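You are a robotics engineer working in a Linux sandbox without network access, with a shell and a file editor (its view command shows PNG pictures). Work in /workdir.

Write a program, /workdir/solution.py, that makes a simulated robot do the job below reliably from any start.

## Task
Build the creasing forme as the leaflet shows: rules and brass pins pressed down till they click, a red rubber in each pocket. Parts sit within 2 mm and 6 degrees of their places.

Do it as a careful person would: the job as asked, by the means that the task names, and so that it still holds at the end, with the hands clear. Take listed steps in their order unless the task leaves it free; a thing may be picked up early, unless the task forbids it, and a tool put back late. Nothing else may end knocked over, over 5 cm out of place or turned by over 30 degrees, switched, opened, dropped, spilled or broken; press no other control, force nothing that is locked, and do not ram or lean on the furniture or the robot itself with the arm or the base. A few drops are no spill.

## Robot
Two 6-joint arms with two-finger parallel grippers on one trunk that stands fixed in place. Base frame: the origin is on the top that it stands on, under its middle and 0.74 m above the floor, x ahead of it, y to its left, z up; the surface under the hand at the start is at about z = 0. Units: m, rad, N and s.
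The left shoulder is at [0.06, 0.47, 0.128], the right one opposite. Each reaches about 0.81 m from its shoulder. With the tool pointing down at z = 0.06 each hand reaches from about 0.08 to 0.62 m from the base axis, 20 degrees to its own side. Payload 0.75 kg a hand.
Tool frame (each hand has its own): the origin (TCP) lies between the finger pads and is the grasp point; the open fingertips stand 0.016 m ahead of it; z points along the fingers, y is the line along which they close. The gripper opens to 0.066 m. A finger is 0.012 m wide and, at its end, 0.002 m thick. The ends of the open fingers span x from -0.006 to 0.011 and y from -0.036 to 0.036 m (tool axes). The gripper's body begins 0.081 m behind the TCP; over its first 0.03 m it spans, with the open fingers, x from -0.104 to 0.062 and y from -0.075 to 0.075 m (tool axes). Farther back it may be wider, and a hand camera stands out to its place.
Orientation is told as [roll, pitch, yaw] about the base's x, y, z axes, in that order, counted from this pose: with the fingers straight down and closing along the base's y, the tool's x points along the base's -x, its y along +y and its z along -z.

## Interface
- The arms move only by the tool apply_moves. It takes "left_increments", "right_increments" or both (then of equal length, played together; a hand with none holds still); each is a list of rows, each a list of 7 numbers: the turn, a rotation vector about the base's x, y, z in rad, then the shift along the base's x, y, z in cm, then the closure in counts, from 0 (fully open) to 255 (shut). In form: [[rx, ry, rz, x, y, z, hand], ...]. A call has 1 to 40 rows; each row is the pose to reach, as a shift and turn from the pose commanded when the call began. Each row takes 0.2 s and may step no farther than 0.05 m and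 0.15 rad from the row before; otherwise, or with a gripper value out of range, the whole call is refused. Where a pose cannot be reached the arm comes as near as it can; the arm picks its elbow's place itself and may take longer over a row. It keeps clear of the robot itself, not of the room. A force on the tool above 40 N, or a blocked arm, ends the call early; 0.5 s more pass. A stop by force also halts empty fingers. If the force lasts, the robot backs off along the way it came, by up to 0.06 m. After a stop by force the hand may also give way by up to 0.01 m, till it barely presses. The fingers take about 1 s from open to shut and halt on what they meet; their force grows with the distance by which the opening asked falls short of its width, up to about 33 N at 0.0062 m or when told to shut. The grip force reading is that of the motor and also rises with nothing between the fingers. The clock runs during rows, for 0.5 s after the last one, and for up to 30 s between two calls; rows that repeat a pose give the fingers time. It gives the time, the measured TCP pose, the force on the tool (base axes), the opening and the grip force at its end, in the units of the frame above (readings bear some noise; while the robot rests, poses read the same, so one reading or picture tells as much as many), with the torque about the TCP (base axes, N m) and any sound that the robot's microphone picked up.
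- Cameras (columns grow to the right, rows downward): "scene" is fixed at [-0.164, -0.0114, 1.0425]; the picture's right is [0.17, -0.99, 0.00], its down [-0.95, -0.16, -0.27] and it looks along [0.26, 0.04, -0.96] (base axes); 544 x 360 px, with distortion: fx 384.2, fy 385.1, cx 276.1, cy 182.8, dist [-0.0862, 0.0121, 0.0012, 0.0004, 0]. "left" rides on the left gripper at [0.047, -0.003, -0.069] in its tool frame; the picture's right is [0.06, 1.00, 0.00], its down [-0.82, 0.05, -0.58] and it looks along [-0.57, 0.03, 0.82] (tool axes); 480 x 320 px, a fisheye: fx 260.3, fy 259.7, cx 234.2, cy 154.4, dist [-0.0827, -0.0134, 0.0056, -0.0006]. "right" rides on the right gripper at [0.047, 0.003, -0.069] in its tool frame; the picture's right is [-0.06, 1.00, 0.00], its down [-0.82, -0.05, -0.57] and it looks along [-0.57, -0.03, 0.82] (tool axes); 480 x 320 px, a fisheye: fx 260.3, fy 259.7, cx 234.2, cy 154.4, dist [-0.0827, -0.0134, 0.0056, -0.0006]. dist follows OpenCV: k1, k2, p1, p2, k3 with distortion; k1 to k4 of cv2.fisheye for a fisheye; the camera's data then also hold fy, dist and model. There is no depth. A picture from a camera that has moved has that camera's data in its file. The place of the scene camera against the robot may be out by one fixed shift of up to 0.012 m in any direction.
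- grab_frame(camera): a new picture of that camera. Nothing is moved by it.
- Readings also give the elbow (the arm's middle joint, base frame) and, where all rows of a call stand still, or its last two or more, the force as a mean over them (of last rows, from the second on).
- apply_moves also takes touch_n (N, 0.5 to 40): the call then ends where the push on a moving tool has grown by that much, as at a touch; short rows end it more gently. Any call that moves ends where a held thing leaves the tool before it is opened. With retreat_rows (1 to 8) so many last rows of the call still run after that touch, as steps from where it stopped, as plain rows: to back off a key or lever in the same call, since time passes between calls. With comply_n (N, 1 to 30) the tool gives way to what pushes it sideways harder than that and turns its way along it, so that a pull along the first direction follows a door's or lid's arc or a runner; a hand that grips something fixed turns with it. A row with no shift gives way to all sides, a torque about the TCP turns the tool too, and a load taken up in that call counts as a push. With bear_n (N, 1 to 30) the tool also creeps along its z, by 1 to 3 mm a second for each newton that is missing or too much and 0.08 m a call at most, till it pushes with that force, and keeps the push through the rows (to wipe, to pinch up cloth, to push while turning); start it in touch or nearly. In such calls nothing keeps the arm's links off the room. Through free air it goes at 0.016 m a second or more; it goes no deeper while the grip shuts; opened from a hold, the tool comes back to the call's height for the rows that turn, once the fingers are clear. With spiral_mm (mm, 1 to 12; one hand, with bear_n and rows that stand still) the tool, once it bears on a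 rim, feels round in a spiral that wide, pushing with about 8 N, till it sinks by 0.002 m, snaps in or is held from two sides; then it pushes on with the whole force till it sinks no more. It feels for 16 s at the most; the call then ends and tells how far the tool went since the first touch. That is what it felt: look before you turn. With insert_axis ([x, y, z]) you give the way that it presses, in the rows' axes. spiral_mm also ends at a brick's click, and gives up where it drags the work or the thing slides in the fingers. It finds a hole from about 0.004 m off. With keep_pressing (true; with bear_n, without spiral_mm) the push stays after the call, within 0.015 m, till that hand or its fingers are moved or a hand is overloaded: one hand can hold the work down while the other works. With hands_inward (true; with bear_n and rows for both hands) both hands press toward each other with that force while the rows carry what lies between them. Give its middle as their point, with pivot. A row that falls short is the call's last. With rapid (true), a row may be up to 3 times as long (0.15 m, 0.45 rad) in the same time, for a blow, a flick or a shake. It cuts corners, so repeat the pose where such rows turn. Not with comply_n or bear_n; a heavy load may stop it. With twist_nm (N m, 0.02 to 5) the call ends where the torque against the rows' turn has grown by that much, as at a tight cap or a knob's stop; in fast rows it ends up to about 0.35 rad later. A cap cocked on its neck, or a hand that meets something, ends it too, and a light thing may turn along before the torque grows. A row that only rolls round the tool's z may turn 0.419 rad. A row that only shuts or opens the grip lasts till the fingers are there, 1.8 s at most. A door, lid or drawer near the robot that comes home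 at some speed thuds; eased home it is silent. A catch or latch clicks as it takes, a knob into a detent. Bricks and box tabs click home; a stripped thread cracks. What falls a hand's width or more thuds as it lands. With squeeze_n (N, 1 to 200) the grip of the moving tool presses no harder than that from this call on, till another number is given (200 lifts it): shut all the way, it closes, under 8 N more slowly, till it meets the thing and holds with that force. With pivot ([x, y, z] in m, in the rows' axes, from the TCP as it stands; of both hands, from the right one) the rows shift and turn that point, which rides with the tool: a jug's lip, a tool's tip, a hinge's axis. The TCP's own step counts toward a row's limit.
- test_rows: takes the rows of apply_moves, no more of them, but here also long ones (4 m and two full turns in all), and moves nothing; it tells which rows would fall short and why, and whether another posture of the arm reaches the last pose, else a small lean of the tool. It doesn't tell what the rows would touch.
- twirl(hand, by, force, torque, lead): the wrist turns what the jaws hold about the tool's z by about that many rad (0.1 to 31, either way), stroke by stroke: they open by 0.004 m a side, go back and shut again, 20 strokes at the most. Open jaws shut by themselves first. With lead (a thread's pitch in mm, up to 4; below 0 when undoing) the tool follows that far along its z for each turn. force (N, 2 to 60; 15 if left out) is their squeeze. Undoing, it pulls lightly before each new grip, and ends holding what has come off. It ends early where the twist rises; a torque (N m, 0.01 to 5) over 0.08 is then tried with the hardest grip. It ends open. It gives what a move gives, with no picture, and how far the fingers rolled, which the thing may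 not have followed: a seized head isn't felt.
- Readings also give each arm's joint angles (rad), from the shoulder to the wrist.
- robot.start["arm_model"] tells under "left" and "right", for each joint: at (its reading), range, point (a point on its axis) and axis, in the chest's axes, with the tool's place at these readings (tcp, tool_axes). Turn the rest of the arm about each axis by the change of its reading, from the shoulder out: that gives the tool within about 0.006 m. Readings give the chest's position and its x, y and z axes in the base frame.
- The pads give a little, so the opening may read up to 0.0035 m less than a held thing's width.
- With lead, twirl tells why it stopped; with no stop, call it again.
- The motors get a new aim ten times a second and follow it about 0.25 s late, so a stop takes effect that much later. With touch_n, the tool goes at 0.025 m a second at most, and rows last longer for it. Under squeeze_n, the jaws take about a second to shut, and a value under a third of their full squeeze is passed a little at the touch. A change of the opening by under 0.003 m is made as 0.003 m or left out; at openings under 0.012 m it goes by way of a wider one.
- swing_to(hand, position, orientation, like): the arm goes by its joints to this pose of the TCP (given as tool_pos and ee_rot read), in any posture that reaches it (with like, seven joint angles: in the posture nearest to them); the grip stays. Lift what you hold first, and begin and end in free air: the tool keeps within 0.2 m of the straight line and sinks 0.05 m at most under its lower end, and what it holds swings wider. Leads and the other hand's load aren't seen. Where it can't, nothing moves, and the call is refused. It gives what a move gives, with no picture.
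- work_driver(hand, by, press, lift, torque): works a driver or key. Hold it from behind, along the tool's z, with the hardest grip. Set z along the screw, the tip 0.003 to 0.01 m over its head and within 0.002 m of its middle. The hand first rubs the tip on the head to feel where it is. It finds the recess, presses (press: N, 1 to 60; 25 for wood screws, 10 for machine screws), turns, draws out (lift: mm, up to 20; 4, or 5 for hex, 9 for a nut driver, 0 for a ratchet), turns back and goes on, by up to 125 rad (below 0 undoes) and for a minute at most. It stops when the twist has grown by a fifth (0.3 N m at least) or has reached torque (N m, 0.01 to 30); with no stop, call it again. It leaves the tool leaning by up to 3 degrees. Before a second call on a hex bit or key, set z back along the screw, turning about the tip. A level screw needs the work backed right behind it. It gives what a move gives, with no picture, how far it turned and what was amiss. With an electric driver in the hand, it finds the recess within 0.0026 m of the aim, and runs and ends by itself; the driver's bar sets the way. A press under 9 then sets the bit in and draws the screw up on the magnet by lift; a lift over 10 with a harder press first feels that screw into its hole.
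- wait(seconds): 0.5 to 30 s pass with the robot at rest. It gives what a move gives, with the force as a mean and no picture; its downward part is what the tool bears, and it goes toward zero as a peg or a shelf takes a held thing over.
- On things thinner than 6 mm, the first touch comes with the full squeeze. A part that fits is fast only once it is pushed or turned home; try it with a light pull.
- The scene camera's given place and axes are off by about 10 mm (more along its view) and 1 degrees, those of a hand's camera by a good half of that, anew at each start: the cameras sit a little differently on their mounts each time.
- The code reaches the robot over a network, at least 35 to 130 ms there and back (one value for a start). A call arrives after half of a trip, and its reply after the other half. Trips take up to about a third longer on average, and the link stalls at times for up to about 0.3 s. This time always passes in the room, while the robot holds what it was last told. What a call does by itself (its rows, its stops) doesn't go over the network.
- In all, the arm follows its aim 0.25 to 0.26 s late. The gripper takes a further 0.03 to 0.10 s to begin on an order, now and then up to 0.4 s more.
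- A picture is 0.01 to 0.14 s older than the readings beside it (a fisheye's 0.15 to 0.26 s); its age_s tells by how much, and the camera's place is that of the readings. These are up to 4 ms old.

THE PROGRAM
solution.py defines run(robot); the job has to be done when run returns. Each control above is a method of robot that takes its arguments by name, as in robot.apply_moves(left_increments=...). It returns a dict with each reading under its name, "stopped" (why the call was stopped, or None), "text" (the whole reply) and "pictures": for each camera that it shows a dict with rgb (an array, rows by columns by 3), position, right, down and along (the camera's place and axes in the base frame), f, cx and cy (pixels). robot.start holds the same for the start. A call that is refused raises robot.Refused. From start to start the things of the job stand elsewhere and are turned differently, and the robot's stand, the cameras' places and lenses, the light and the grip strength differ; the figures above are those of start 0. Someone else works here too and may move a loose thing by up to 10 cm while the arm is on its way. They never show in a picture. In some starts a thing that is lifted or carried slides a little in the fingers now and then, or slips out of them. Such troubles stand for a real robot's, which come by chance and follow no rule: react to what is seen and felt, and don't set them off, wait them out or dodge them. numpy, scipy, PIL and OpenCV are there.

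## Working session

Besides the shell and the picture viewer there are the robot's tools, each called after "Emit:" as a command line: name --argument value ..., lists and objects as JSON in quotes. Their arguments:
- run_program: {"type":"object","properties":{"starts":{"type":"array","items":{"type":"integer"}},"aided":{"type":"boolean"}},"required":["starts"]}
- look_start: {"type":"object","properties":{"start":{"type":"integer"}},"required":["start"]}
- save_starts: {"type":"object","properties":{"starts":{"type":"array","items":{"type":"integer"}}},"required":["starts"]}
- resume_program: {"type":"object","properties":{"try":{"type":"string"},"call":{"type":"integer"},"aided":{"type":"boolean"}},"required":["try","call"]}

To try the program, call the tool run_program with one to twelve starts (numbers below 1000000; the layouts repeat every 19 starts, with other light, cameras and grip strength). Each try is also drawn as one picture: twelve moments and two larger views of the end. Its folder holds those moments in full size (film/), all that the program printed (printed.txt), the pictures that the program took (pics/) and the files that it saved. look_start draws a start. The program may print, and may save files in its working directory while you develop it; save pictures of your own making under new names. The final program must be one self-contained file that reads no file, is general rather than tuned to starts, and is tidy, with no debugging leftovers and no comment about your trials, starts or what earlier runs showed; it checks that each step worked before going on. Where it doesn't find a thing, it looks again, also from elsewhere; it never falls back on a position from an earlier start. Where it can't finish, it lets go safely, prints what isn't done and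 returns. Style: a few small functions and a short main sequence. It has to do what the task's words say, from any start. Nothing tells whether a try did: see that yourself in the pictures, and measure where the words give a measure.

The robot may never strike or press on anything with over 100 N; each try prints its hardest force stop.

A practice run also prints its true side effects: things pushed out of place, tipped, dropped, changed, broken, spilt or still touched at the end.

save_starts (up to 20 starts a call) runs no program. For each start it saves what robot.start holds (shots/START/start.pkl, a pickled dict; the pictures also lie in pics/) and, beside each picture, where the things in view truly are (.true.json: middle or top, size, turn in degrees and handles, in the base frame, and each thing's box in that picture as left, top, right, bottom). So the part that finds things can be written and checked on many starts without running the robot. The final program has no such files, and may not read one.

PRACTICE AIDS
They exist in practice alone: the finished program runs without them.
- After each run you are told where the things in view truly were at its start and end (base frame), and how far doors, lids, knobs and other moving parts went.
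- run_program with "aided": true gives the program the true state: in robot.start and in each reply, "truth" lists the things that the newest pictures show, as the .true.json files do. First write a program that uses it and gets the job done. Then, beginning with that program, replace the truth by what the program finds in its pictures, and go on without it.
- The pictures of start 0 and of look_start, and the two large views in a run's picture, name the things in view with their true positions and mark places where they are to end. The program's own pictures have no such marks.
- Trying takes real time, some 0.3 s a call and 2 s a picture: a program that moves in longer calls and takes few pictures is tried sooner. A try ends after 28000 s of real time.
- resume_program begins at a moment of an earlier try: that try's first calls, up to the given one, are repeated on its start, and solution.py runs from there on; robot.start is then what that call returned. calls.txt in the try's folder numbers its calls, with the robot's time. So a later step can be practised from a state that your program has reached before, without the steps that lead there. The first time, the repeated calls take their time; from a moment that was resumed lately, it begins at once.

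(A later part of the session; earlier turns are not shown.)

View /workdir/v/b.png

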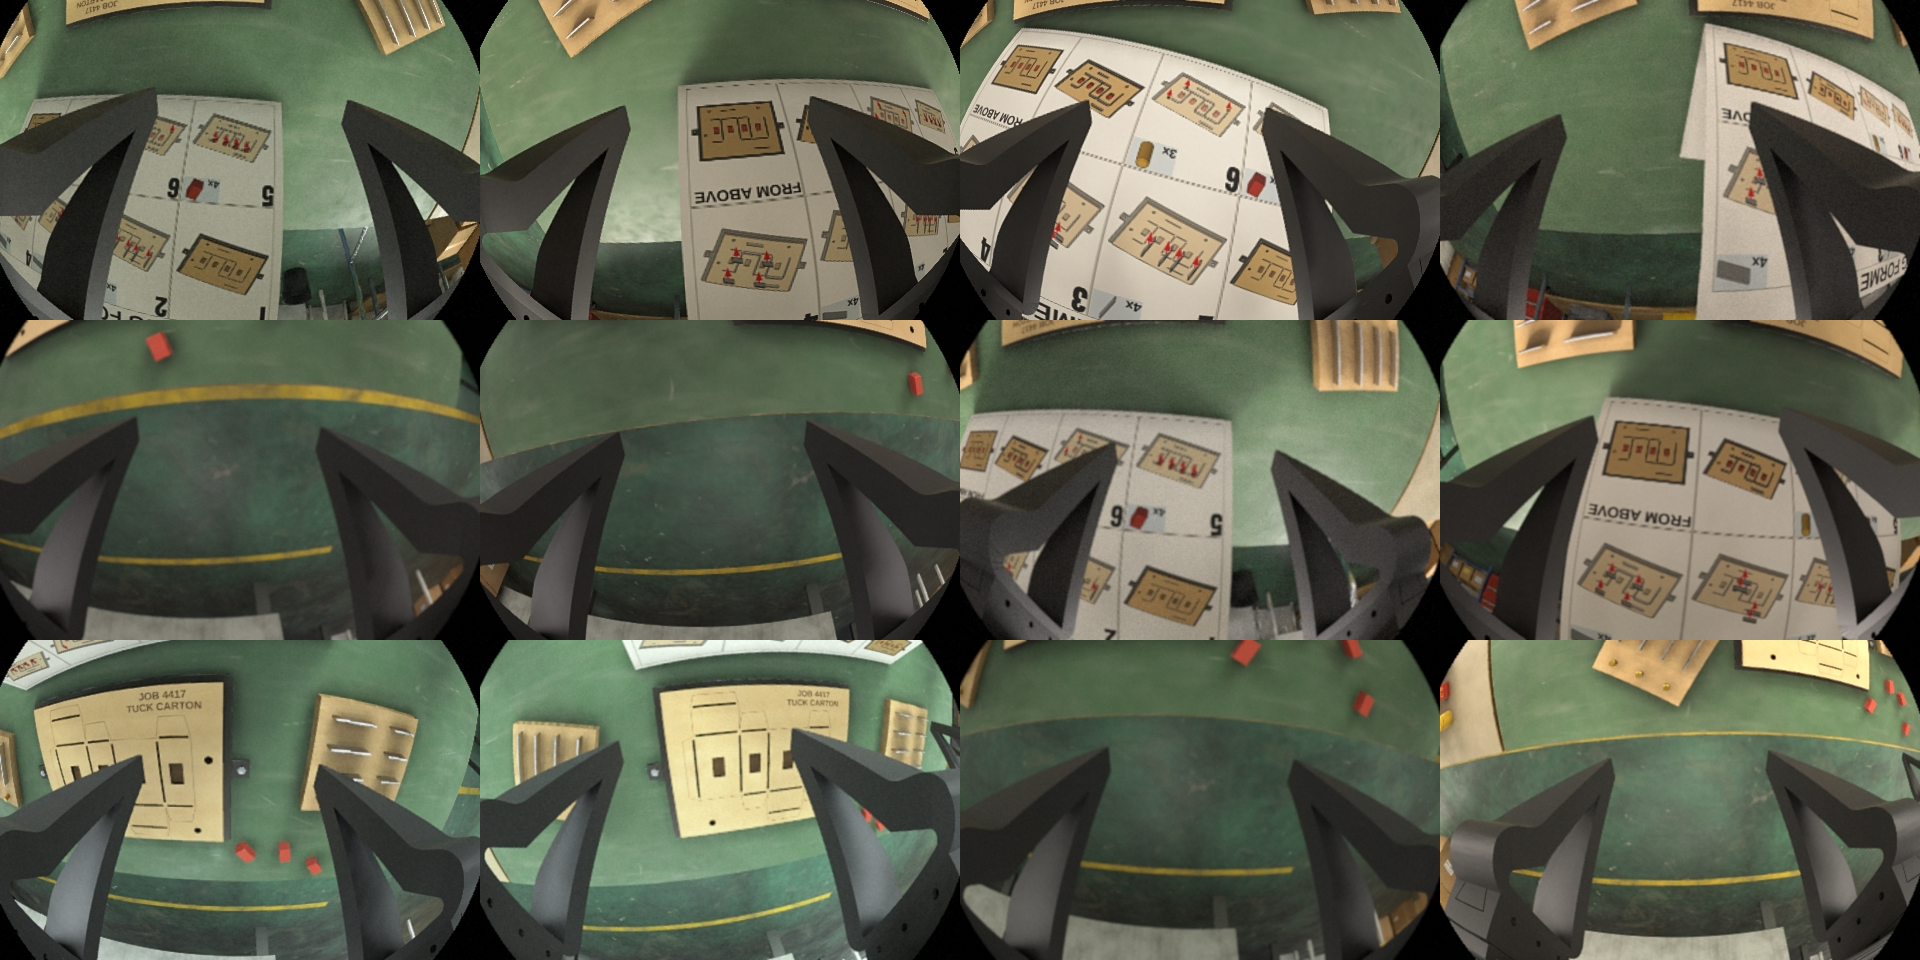

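```bash
mkdir -p /workdir/dev; cd /workdir; cat > dev/xlib.py <<'EOF'
import numpy as np, pickle, time
from scipy.spatial.transform import Rotation as Rot
R0 = np.diag([-1., 1., -1.])
def rot_of(rpy): return Rot.from_euler('xyz', rpy).as_matrix() @ R0
LOG = []
class X:
    def __init__(s, robot):
        s.r = robot; s.last = robot.start; s.grip = {'left': 0, 'right': 0}
        s.cmd = {h: s.pose(h) for h in ('left', 'right')}
    def pose(s, h):
        return np.array(s.last[h + '_tool_pos']), rot_of(s.last[h + '_ee_rot'])
    def go(s, h, p, rpy=None, grip=None, step=0.03, hold=1, R=None, tag='', **kw):
        p0, Rc = s.cmd[h]
        R = R if R is not None else (Rc if rpy is None else rot_of(rpy))
        d = np.array(p) - p0; w = Rot.from_matrix(R @ Rc.T).as_rotvec()
        n = int(max(1, np.ceil(np.linalg.norm(d) / step), np.ceil(np.linalg.norm(w) / 0.12)))
        if grip is not None: s.grip[h] = grip
        rows = [[*(w * min(1, k / n)), *(100 * d * min(1, k / n)), s.grip[h]] for k in range(1, n + 1 + hold)]
        rows = [[float(v) for v in r] for r in rows]
        t = time.time()
        s.last = s.r.apply_moves(**{h + '_increments': rows}, **kw)
        s.cmd[h] = (np.array(p, float), R)
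        q, Q = s.pose(h)
        print(tag, h, 'cmd', np.round(p, 4), 'err mm', np.round((q - p) * 1000, 1), 'deg', np.round(np.degrees(Rot.from_matrix(Q @ R.T).as_rotvec()), 2),
              'F', s.last[h + '_ft_force'], 'stop', s.last['stopped'], 'pics', list(s.last.get('pictures', {})), 'clock', s.last['clock'], 'real %.1f' % (time.time() - t))
        return s.last
    def snap(s, cam, tag):
        t = time.time()
        r = s.r.grab_frame(camera=cam)
        LOG.append((tag, cam, r, {k: v for k, v in s.last.items() if k != 'pictures'}))
        print('snap', tag, list(r), 'real %.1f' % (time.time() - t))
        return r
    def save(s):
        pickle.dump(LOG, open('log.pkl', 'wb'))
EOF
cat dev/xlib.py > solution.py; cat >> solution.py <<'EOF'
def run(robot):
    x = X(robot)
    print([a for a in dir(robot) if not a.startswith('_')])
    r = x.go('right', [0.25, -0.3, 0.25], [0, 0, 0])
    print(r['text'])
    r = x.go('left', [0.25, 0.25, 0.25], [0, 0, 0])
    r = x.snap('scene', 'scene'); print(r['text'])
    x.snap('left', 'l_hi'); x.snap('right', 'r_hi')
    # leaflet
    for y in (0.15, 0.03, -0.09):
        x.go('left', [0.33, y, 0.2], [0, -0.25, 0]); x.snap('left', 'leaf')
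    # forme, camera looking straight down
    x.go('left', [0.19, 0.0, 0.2], [0, 0.0, 0]); x.snap('left', 'f1')
    x.go('left', [0.20, 0.0, 0.17], [0, 0, -1.57]); x.snap('left', 'f2')
    x.go('left', [0.17, 0.0, 0.12], [0, 0, -1.57]); x.snap('left', 'f3')
    x.go('left', [0.17, 0.0, 0.08], [0, 0, -1.57]); x.snap('left', 'f4')
    x.go('left', [0.17, 0.05, 0.08], [0, 0, 0]); x.snap('left', 'f5')
    x.go('left', [0.17, -0.05, 0.08], [0, 0, 0]); x.snap('left', 'f6')
    x.go('left', [0.22, 0.05, 0.08], [0, 0, 0]); x.snap('left', 'f7')
    x.go('left', [0.22, -0.05, 0.08], [0, 0, 0]); x.snap('left', 'f8')
    x.go('left', [0.28, 0.31, 0.15], [0, 0, -0.15]); x.snap('left', 'ra1')
    x.go('left', [0.28, 0.31, 0.08], [0, 0, -0.15]); x.snap('left', 'ra2')
    x.go('right', [0.25, -0.29, 0.15], [0, 0, 1.26]); x.snap('right', 'rb1')
    x.go('right', [0.25, -0.29, 0.08], [0, 0, 1.26]); x.snap('right', 'rb2')
    x.go('right', [0.25, -0.29, 0.08], [0, 0, -0.31]); x.snap('right', 'rb3')
    x.go('right', [0.25, -0.29, 0.1], [0, 0, -0.31], grip=255, hold=6); x.snap('right', 'shut')
    x.save()
EOF
```

```text
(no output)
```

Emit:
run_program --starts '[0]' --aided true

```text
start 0: the program ran to its end; ended at 40 s after 39 calls; force stops 0; side effects: none; picture: runs/003_start0/film.png
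truly, at the start (base frame, m): ejection rubber middle [0.04, -0.094, 0.009], turned -118.0 degrees; ejection rubber middle [0.039, -0.155, 0.009], turned -115.0 degrees; ejection rubber middle [-0.01, -0.278, 0.009], turned -51.0 degrees; ejection rubber middle [-0.005, -0.334, 0.009], turned -84.0 degrees; long creasing rule middle [0.297, 0.363, 0.022], turned -99.0 degrees; long creasing rule middle [0.292, 0.327, 0.022], turned -99.0 degrees; long creasing rule middle [0.286, 0.291, 0.022], turned -99.0 degrees; long creasing rule middle [0.281, 0.256, 0.022], turned -99.0 degrees; medium creasing rule middle [0.209, -0.238, 0.022], turned -108.0 degrees; medium creasing rule middle [0.243, -0.25, 0.022], turned -108.0 degrees; medium creasing rule middle [0.277, -0.261, 0.022], turned -108.0 degrees; medium creasing rule middle [0.312, -0.272, 0.022], turned -108.0 degrees; short creasing rule middle [0.186, -0.309, 0.022], turned -108.0 degrees; short creasing rule middle [0.22, -0.32, 0.022], turned -108.0 degrees; short creasing rule middle [0.254, -0.331, 0.022], turned -108.0 degrees; short creasing rule middle [0.289, -0.342, 0.022], turned -108.0 degrees
truly, at the end (base frame, m): ejection rubber middle [0.04, -0.094, 0.009], turned -118.0 degrees; ejection rubber middle [0.039, -0.155, 0.009], turned -115.0 degrees; ejection rubber middle [-0.01, -0.278, 0.009], turned -51.0 degrees; ejection rubber middle [-0.005, -0.334, 0.009], turned -84.0 degrees; long creasing rule middle [0.297, 0.363, 0.022], turned -99.0 degrees; long creasing rule middle [0.292, 0.327, 0.022], turned -99.0 degrees; long creasing rule middle [0.286, 0.291, 0.022], turned -99.0 degrees; long creasing rule middle [0.281, 0.256, 0.022], turned -99.0 degrees; medium creasing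 rule middle [0.209, -0.238, 0.022], turned -108.0 degrees; medium creasing rule middle [0.243, -0.25, 0.022], turned -108.0 degrees; medium creasing rule middle [0.277, -0.261, 0.022], turned -108.0 degrees; medium creasing rule middle [0.312, -0.272, 0.022], turned -108.0 degrees; short creasing rule middle [0.186, -0.309, 0.022], turned -108.0 degrees; short creasing rule middle [0.22, -0.32, 0.022], turned -108.0 degrees; short creasing rule middle [0.254, -0.331, 0.022], turned -108.0 degrees; short creasing rule middle [0.289, -0.342, 0.022], turned -108.0 degrees
 2.4
snap f2 ['stopped', 'text', 'taken', 'truth', 'pictures'] real 0.6
 left cmd [0.17 0.   0.12] err mm [ 0.  62.4 -0.3] deg [ 0.4   1.09 -0.11] F [2.6, -9.4, 2.5] stop None pics [] clock 16.0 real 0.8
snap f3 ['stopped', 'text', 'taken', 'truth', 'pictures'] real 0.5
 left cmd [0.17 0.   0.08] err mm [ 0.  63.3  7.5] deg [-0.69  0.8  -0.06] F [-0.2, -0.7, 5.0] stop None pics [] clock 17.2 real 0.8
snap f4 ['stopped', 'text', 'taken', 'truth', 'pictures'] real 0.7
 left cmd [0.17 0.05 0.08] err mm [-3.  62.9 -6.1] deg [ 1.49 -0.12 -0.51] F [3.7, -13.7, -2.5] stop None pics [] clock 20.8 real 2.5
snap f5 ['stopped', 'text', 'taken', 'truth', 'pictures'] real 0.6
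 left cmd [ 0.17 -0.05  0.08] err mm [-1.2 65.4  2.2] deg [ 0.06 -0.57 -0.17] F [-3.1, 15.3, -1.3] stop None pics [] clock 22.4 real 1.1
snap f6 ['stopped', 'text', 'taken', 'truth', 'pictures'] real 0.6
 left cmd [0.22 0.05 0.08] err mm [-3.  62.6 -7.1] deg [ 1.49  0.11 -0.12] F [5.0, -14.8, -2.2] stop None pics [] clock 24.0 real 1.1
snap f7 ['stopped', 'text', 'taken', 'truth', 'pictures'] real 0.5
 left cmd [ 0.22 -0.05  0.08] err mm [-0.5 65.1  1.8] deg [-0.   -0.57 -0.23] F [-4.7, 16.5, -2.0] stop None pics [] clock 25.6 real 1.0
snap f8 ['stopped', 'text', 'taken', 'truth', 'pictures'] real 0.5
 left cmd [0.28 0.31 0.15] err mm [ 0.1 60.1  2.7] deg [-0.28  0.04  0.23] F [10.8, -5.8, 0.9] stop None pics [] clock 29.0 real 2.2
snap ra1 ['stopped', 'text', 'taken', 'truth', 'pictures'] real 0.7
 left cmd [0.28 0.31 0.08] err mm [-1.3 62.   9.1] deg [-0.73 -0.99  0.17] F [-1.4, -0.7, 6.1] stop None pics [] clock 30.4 real 1.0
snap ra2 ['stopped', 'text', 'taken', 'truth', 'pictures'] real 0.5
 right cmd [ 0.25 -0.29  0.15] err mm [-0.2 -1.4 11.4] deg [ 0.83  0.88 -0.4 ] F [2.0, -0.1, 6.3] stop None pics [] clock 33.4 real 2.1
snap rb1 ['stopped', 'text', 'taken', 'truth', 'pictures'] real 0.9
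 right cmd [ 0.25 -0.29  0.08] err mm [ 0.2 -1.7 11.2] deg [ 0.79  0.77 -0.28] F [0.6, 0.6, 5.8] stop None pics [] clock 34.8 real 1.0
snap rb2 ['stopped', 'text', 'taken', 'truth', 'pictures'] real 0.7
 right cmd [ 0.25 -0.29  0.08] err mm [-1.  -0.7  6.4] deg [ 0.26 -0.5   0.46] F [5.2, 6.1, 1.2] stop None pics [] clock 38.4 real 2.4
snap rb3 ['stopped', 'text', 'taken', 'truth', 'pictures'] real 0.5
 right cmd [ 0.25 -0.29  0.1 ] err mm [-3.7 -3.6  1.6] deg [-0.44  0.32  0.  ] F [-0.2, -0.9, -6.5] stop None pics [] clock 40.4 real 1.2
snap shut ['stopped', 'text', 'taken', 'truth', 'pictures'] real 0.6
```

```bash
cd /workdir/runs/003_start0; ls . pics film; head -50 printed.txt; head -20 calls.txt
```

```text
.:
calls.txt
film
film.png
log.pkl
pics
printed.txt
solution.py

film:
00_0s.png
01_4s.png
02_4s.png
03_11s.png
04_17s.png
05_22s.png
06_22s.png
07_29s.png
08_35s.png
09_40s.png
10_40s.png
11_40s.png

pics:
000_left.json
000_left.png
000_right.json
000_right.png
000_scene.json
000_scene.png
003_scene.json
003_scene.png
004_left.json
004_left.png
005_right.json
005_right.png
007_left.json
007_left.png
009_left.json
009_left.png
011_left.json
011_left.png
014_left.json
014_left.png
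016_left.json
016_left.png
018_left.json
018_left.png
021_left.json
021_left.png
023_left.json
023_left.png
026_left.json
026_left.png
028_left.json
028_left.png
030_left.json
030_left.png
033_left.json
033_left.png
035_left.json
035_left.png
037_right.json
037_right.png
040_right.json
040_right.png
042_right.json
042_right.png
045_right.json
045_right.png
['Refused', 'start']
 right cmd [ 0.25 -0.3   0.25] err mm [2.7 2.5 5.4] deg [0.29 0.   0.23] F [7.2, 8.3, 5.1] stop None pics [] clock 2.5 real 1.3
clock: 2.5
left_tool_pos: [0.3717, 0.1912, 0.2141]
left_ee_rot: [0.005, 0.007, -0.002]
left_ft_force: [3.5, -1.6, 2.1]
left_torque: [0.09, 0.24, -0.02]
left_opening: 0.0659
left_grasp_force: 0.0
left_joint angles: [0.728, 0.208, 0.0, 1.349, 0.002, 1.595, 0.726]
left_elbow: [0.1501, 0.3901, 0.4088]
right_tool_pos: [0.2527, -0.2975, 0.2554]
right_ee_rot: [0.005, 0.0, 0.004]
right_ft_force: [7.2, 8.3, 5.1]
right_torque: [0.13, -0.32, -0.04]
right_opening: 0.0659
right_grasp_force: 0.1
right_joint angles: [0.726, -0.33, 0.0, 1.822, 0.005, 1.648, 0.723]
right_elbow: [0.029, -0.4971, 0.4311]
right joints allow a turn about the tool's z of: [2.269, -3.665]
chest position: [-0.0, -0.0002, 0.128]
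chest axes: [[1.0, 0.0, 0.0], [0.0, 1.0, 0.0], [0.0, 0.0, 1.0]]
 left cmd [0.25 0.25 0.25] err mm [ 3.5 -2.6  0. ] deg [ 0.4  -0.   -0.11] F [9.1, -8.5, 4.1] stop None pics [] clock 4.3 real 0.9
snap scene ['stopped', 'text', 'taken', 'truth', 'pictures'] real 0.4
taken
snap l_hi ['stopped', 'text', 'taken', 'truth', 'pictures'] real 0.4
snap r_hi ['stopped', 'text', 'taken', 'truth', 'pictures'] real 0.5
 left cmd [0.33 0.15 0.2 ] err mm [-1.6  4.2  3. ] deg [-0.11 -0.17 -0.14] F [-6.9, 10.6, -3.9] stop None pics [] clock 6.2 real 1.0
snap leaf ['stopped', 'text', 'taken', 'truth', 'pictures'] real 0.7
 left cmd [0.33 0.03 0.2 ] err mm [-1.6  2.   1.1] deg [-0.17 -0.4  -0.16] F [-8.1, 17.4, -6.6] stop None pics [] clock 7.8 real 0.9
snap leaf ['stopped', 'text', 'taken', 'truth', 'pictures'] real 0.5
 left cmd [ 0.33 -0.09  0.2 ] err mm [-1.9 60.9  0.3] deg [-0.11 -0.46  0.03] F [-4.2, 11.2, -2.8] stop None pics [] clock 9.1 real 0.8
snap leaf ['stopped', 'text', 'taken', 'truth', 'pictures'] real 0.5
 left cmd [0.19 0.   0.2 ] err mm [ 1.2 59.4 -9.8] deg [ 1.72 -0.17  0.  ] F [6.0, -16.9, 4.3] stop None pics [] clock 11.2 real 1.3
snap f1 ['stopped', 'text', 'taken', 'truth', 'pictures'] real 0.7
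 left cmd [0.2  0.   0.17] err mm [-0.7 60.5 -0.6] deg [ 0.29  1.2  -0.05] F [1.9, -9.0, 4.4] stop None pics [] clock 14.8 real 2.4
snap f2 ['stopped', 'text', 'taken', 'truth', 'pictures'] real 0.6
 left cmd [0.17 0.   0.12] err mm [ 0.  62.4 -0.3] deg [ 0.4   1.09 -0.11] F [2.6, -9.4, 2.5] stop None pics [] clock 16.0 real 0.8
snap f3 ['stopped', 'text', 'taken', 'truth', 'pictures'] real 0.5
 left cmd [0.17 0.   0.08] err mm [ 0.  63.3  7.5] deg [-0.69  0.8  -0.06] F [-0.2, -0.7, 5.0] stop None pics [] clock 17.2 real 0.8
snap f4 ['stopped', 'text', 'taken', 'truth', 'pictures'] real 0.7
 left cmd [0.17 0.05 0.08] err mm [-3.  62.9 -6.1] deg [ 1.49 -0.12 -0.51] F [3.7, -13.7, -2.5] stop None pics [] clock 20.8 real 2.5
snap f5 ['stopped', 'text', 'taken', 'truth', 'pictures'] real 0.6
 left cmd [ 0.17 -0.05  0.08] err mm [-1.2 65.4  2.2] deg [ 0.06 -0.57 -0.17] F [-3.1, 15.3, -1.3] stop None pics [] clock 22.4 real 1.1
snap f6 ['stopped', 'text', 'taken', 'truth', 'pictures'] real 0.6
 left cmd [0.22 0.05 0.08] err mm [-3.  62.6 -7.1] deg [ 1.49  0.11 -0.12] F [5.0, -14.8, -2.2] stop None pics [] clock 24.0 real 1.1
snap f7 ['stopped', 'text', 'taken', 'truth', 'pictures'] real 0.5
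 left cmd [ 0.22 -0.05  0.08] err mm [-0.5 65.1  1.8] deg [-0.   -0.57 -0.23] F [-4.7, 16.5, -2.0] stop None pics [] clock 25.6 real 1.0
snap f8 ['stopped', 'text', 'taken', 'truth', 'pictures'] real 0.5
 left cmd [0.28 0.31 0.15] err mm [ 0.1 60.1  2.7] deg [-0.28  0.04  0.23] F [10.8, -5.8, 0.9] stop None pics [] clock 29.0 real 2.2
1 2.5 s apply_moves
2 4.3 s apply_moves
3 4.3 s grab_frame
4 4.4 s grab_frame
5 4.4 s grab_frame
6 6.2 s apply_moves
7 6.2 s grab_frame
8 7.8 s apply_moves
9 7.8 s grab_frame
10 9.1 s apply_moves
11 9.1 s grab_frame
12 11.2 s apply_moves
13 11.3 s grab_frame
14 14.8 s apply_moves
15 14.9 s grab_frame
16 16.0 s apply_moves
17 16.1 s grab_frame
18 17.2 s apply_moves
19 17.3 s grab_frame
20 20.8 s apply_moves
```

View /workdir/runs/003_start0/film.png

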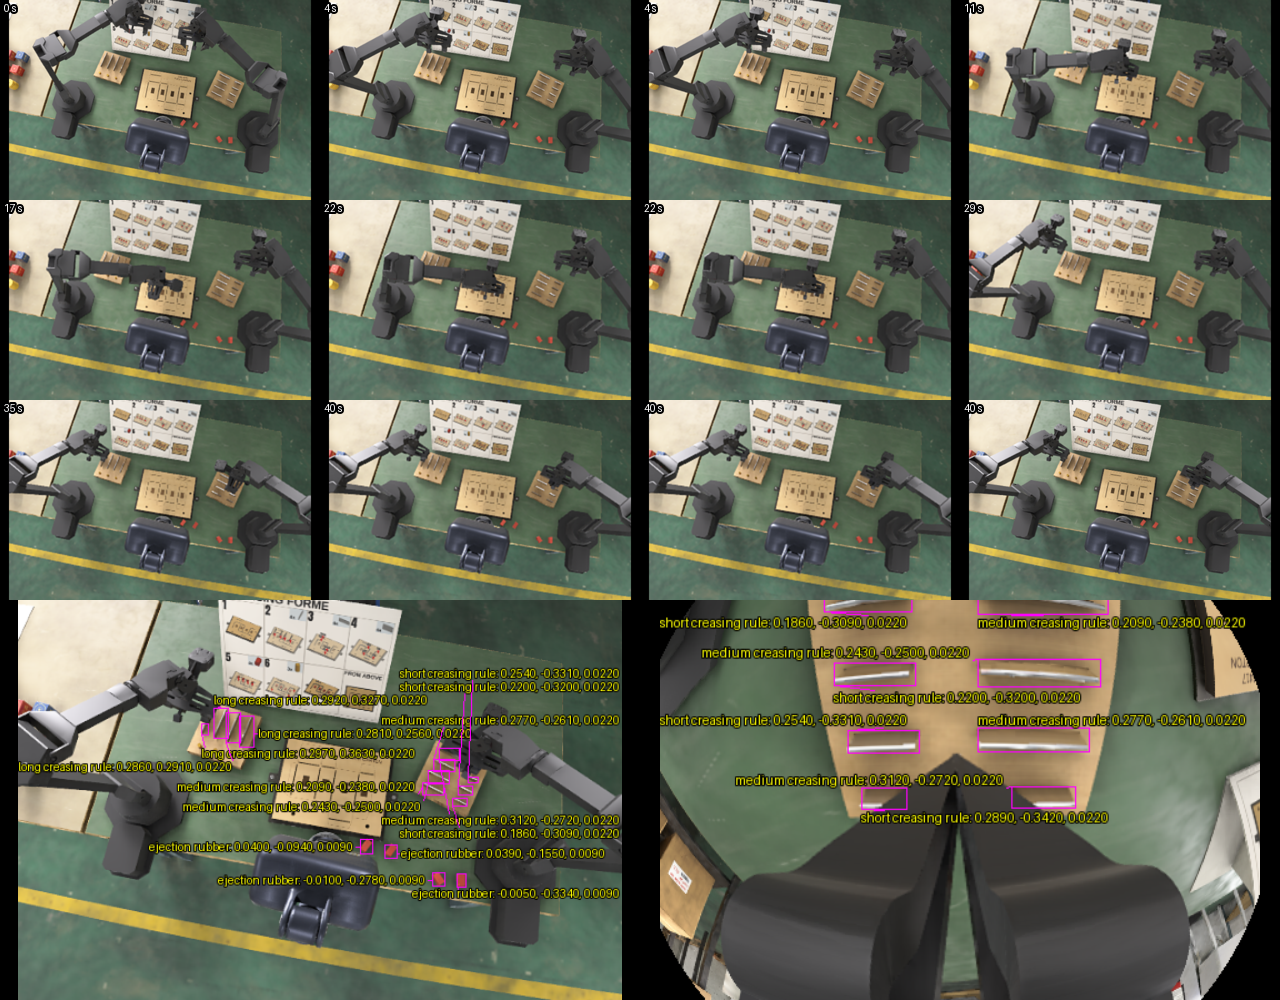

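```bash
cd /workdir; cat > dev/sheet.py <<'EOF'
import cv2, numpy as np, sys
def sheet(ims, out, cols=3, scale=1.0, labels=None):
    o=[]
    for k,im in enumerate(ims):
        if im.ndim==2: im=cv2.cvtColor(im,cv2.COLOR_GRAY2BGR)
        im=cv2.resize(im,None,fx=scale,fy=scale,interpolation=cv2.INTER_CUBIC) if scale!=1 else im.copy()
        if labels: cv2.putText(im,str(labels[k]),(3,14),0,0.5,(0,255,255),1)
        o.append(im)
    h=max(i.shape[0] for i in o); w=max(i.shape[1] for i in o)
    o=[np.pad(i,((0,h-i.shape[0]),(0,w-i.shape[1]),(0,0))) for i in o]
    while len(o)%cols: o.append(np.zeros_like(o[0]))
    cv2.imwrite(out,np.vstack([np.hstack(o[r:r+cols]) for r in range(0,len(o),cols)]))
EOF
python3 -c "
import sys; sys.path.insert(0,'dev')
from sheet import *
import pickle
L=pickle.load(open('runs/003_start0/log.pkl','rb'))
im=[l[2]['pictures'][l[1]]['rgb'][:,:,::-1] for l in L]
sheet([np.rot90(i,2) for i in im[3:6]],'v/a.png',2,2)
sheet(im[6:],'v/b.png',4,1,[l[0] for l in L[6:]])
"
```

```text
(no output)
```

View /workdir/v/a.png

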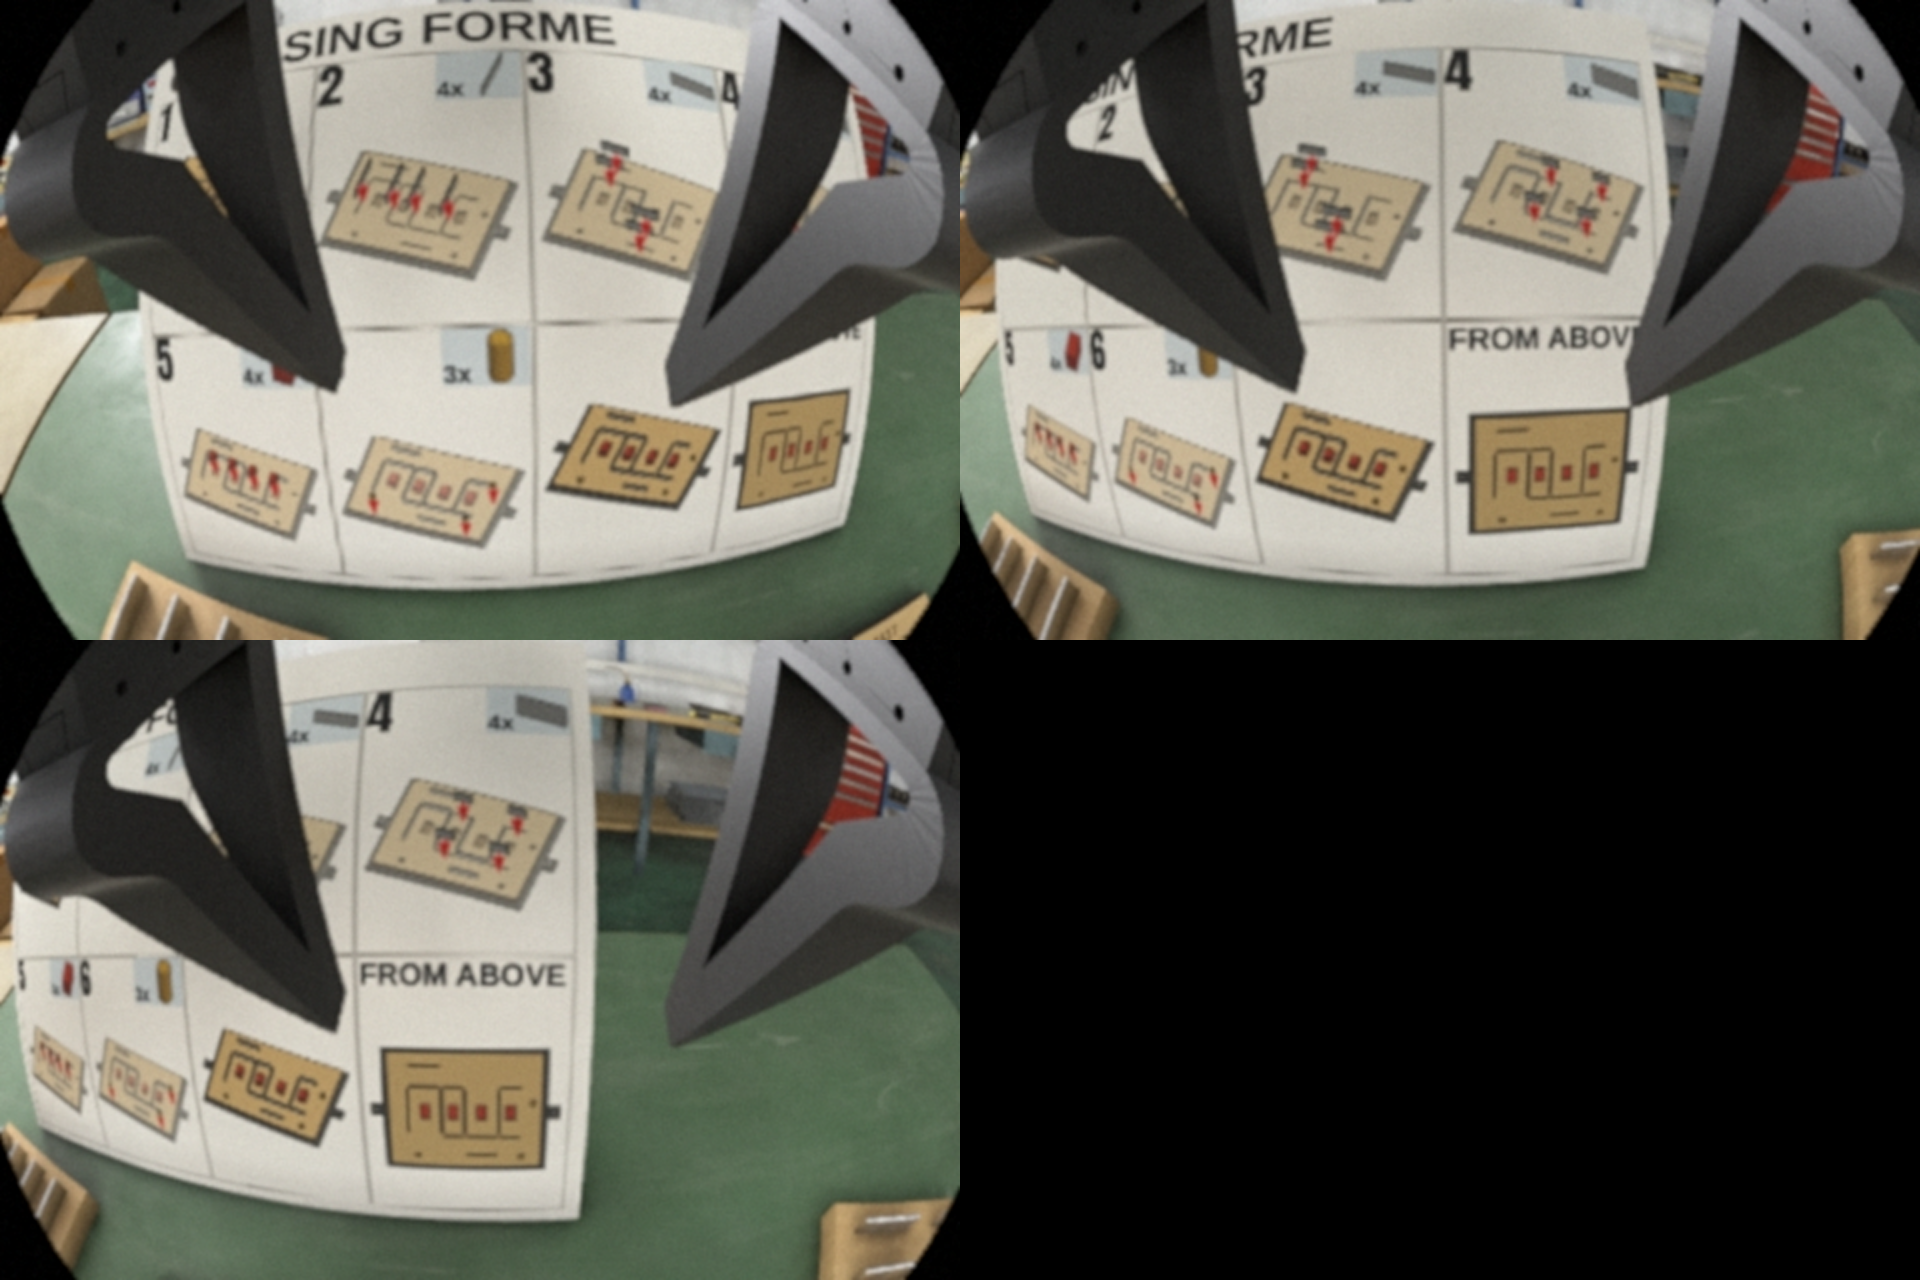

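View /workdir/v/b.png

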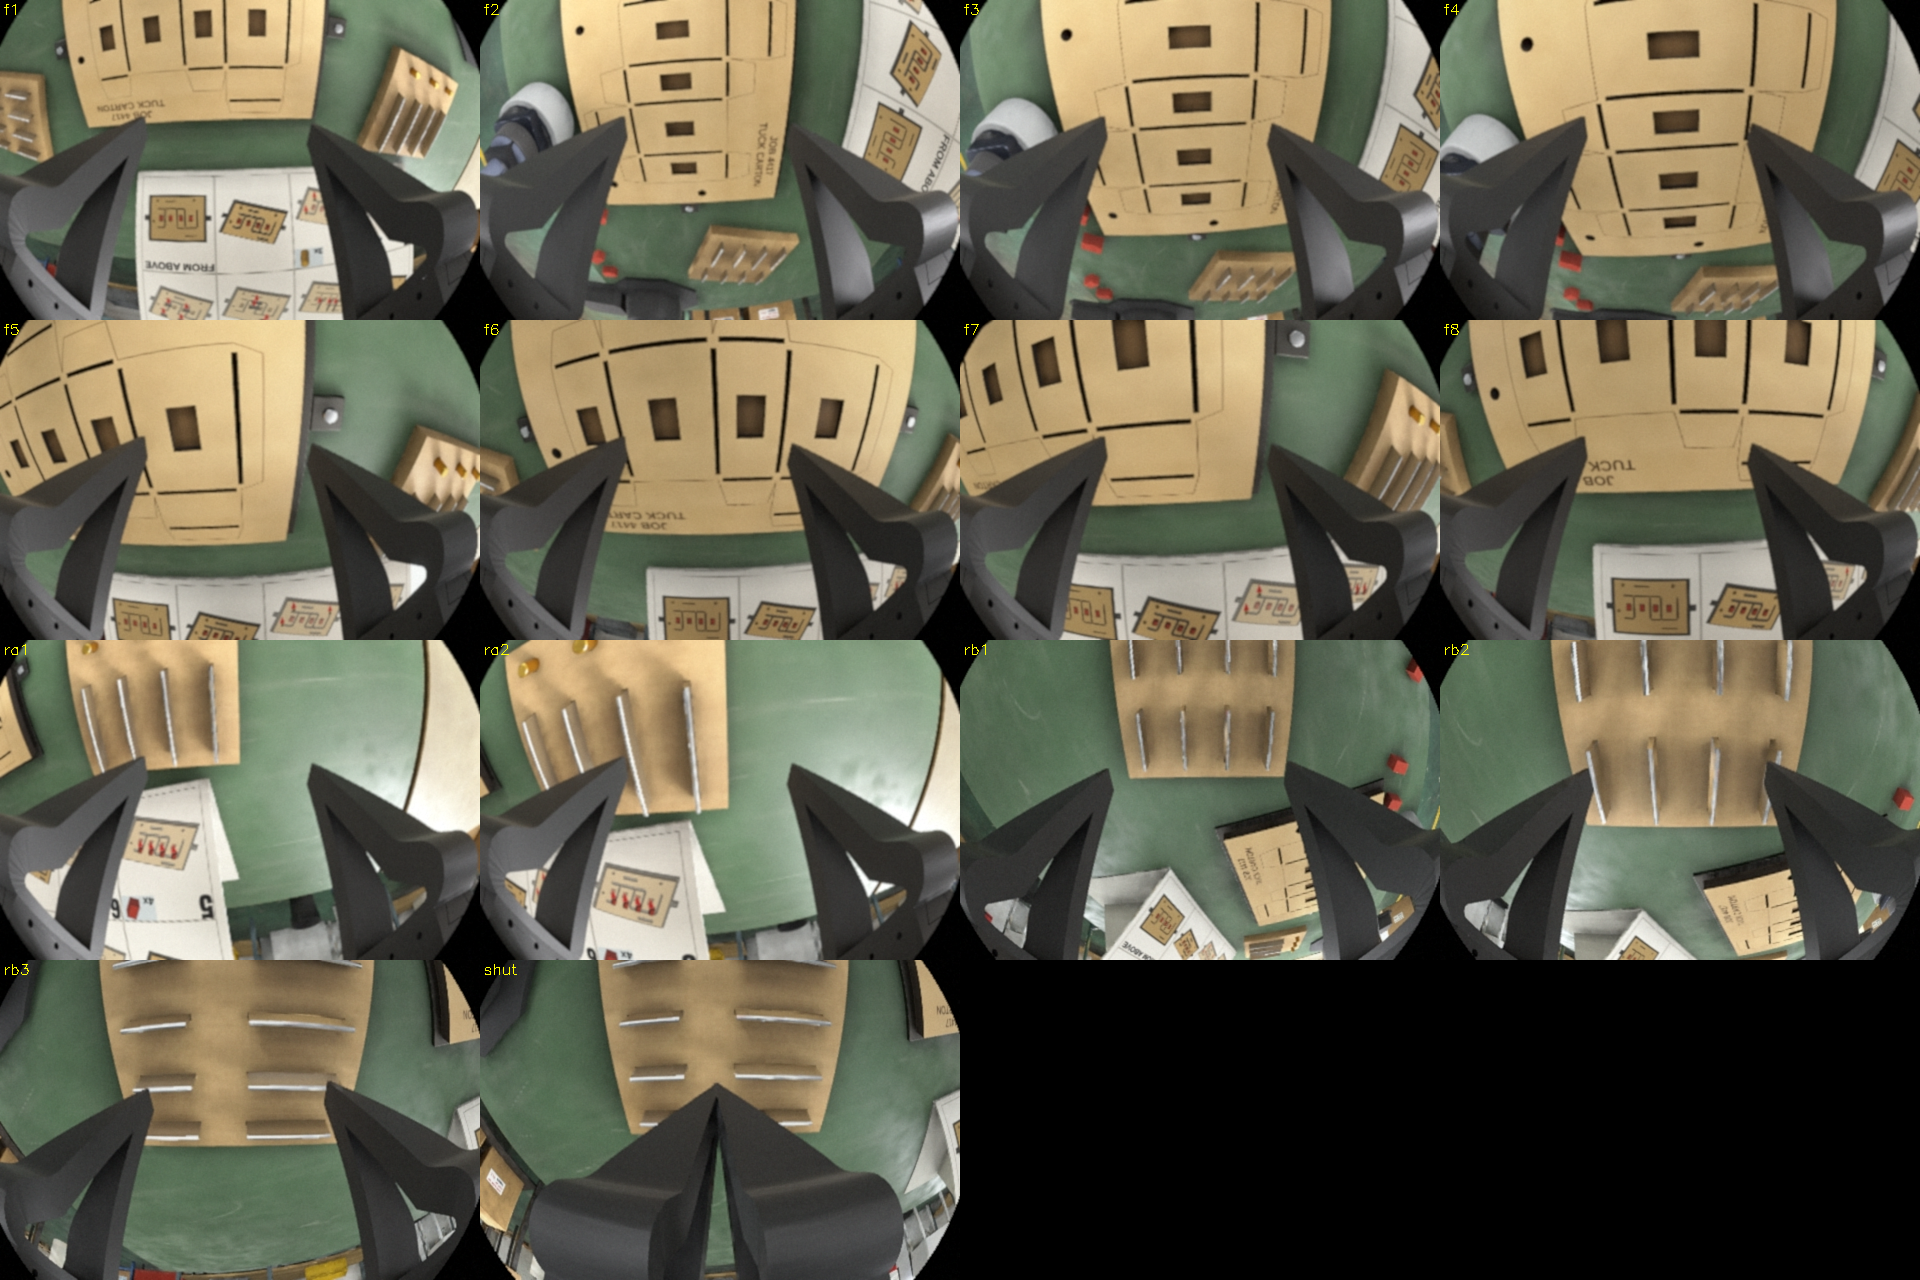

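```bash
cd /workdir; cat > dev/cam.py <<'EOF'
import numpy as np, cv2
from scipy.spatial.transform import Rotation as Rot
def T_of(R,p):
    T=np.eye(4); T[:3,:3]=R; T[:3,3]=p; return T
def inv(T):
    return T_of(T[:3,:3].T,-T[:3,:3].T@T[:3,3])
def tf(T,P): return np.asarray(P)@T[:3,:3].T+T[:3,3]
def exp6(v): return T_of(Rot.from_rotvec(v[:3]).as_matrix(),v[3:])
def log6(T): return np.r_[Rot.from_matrix(T[:3,:3]).as_rotvec(),T[:3,3]]
def planar(x,y,z,yaw): return exp6(np.array([0,0,yaw,x,y,z]))
class Pic:
    def __init__(s,d):
        s.d=d; s.rgb=d['rgb']
        U,_,V=np.linalg.svd(np.c_[d['right'],d['down'],d['along']])
        s.T=T_of(U@V,d['position'])
        s.f=np.array([d['f'],d.get('fy',d['f'])]); s.c=np.array([d['cx'],d['cy']]); s.k=np.array(d['dist'],float); s.fish=d['model']=='fisheye'
    def px(s,P):
        P=np.asarray(P,float); k=s.k
        if s.fish:
            r=np.hypot(P[...,0],P[...,1])+1e-12; t=np.arctan2(r,P[...,2]); t=np.minimum(t,1.5); t2=t*t
            q=P[...,:2]*(t*(1+t2*(k[0]+t2*(k[1]+t2*(k[2]+t2*k[3]))))/r)[...,None]
        else:
            x=P[...,0]/P[...,2]; y=P[...,1]/P[...,2]; r2=x*x+y*y; g=1+r2*(k[0]+r2*(k[1]+r2*k[4]))
            q=np.stack([x*g+2*k[2]*x*y+k[3]*(r2+2*x*x),y*g+k[2]*(r2+2*y*y)+2*k[3]*x*y],-1)
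        return q*s.f+s.c
    def ray(s,uv):
        uv=np.asarray(uv,float).reshape(-1,1,2); K=np.array([[s.f[0],0,s.c[0]],[0,s.f[1],s.c[1]],[0,0,1]])
        q=(cv2.fisheye.undistortPoints(uv,K,s.k) if s.fish else cv2.undistortPoints(uv,K,s.k)).reshape(-1,2)
        d=np.c_[q,np.ones(len(q))]; return d/np.linalg.norm(d,axis=1)[:,None]
    def rectify(s,Tco,x0,x1,y0,y1,res,img=None,z=0,interp=cv2.INTER_CUBIC):
        X,Y=np.meshgrid(np.arange(x0,x1,res)+res/2,np.arange(y1,y0,-res)-res/2)
        uv=s.px(tf(Tco,np.stack([X,Y,0*X+z],-1))).astype(np.float32)
        return cv2.remap(s.rgb if img is None else img,uv[...,0],uv[...,1],interp)
EOF
python3 -c "
import sys; sys.path.insert(0,'dev')
from sheet import *; from cam import *
import pickle
L=pickle.load(open('runs/003_start0/log.pkl','rb'))
P=[Pic(l[2]['pictures'][l[1]]) for l in L]
F=planar(0.16,0,0.02,-np.pi/2)
ims=[P[i].rectify(inv(P[i].T)@F,-.16,.16,-.13,.13,0.0005)[:,:,::-1] for i in (0,6,7,8,9,11)]
sheet(ims,'v/a.png',3)
"
```

```text
(no output)
```

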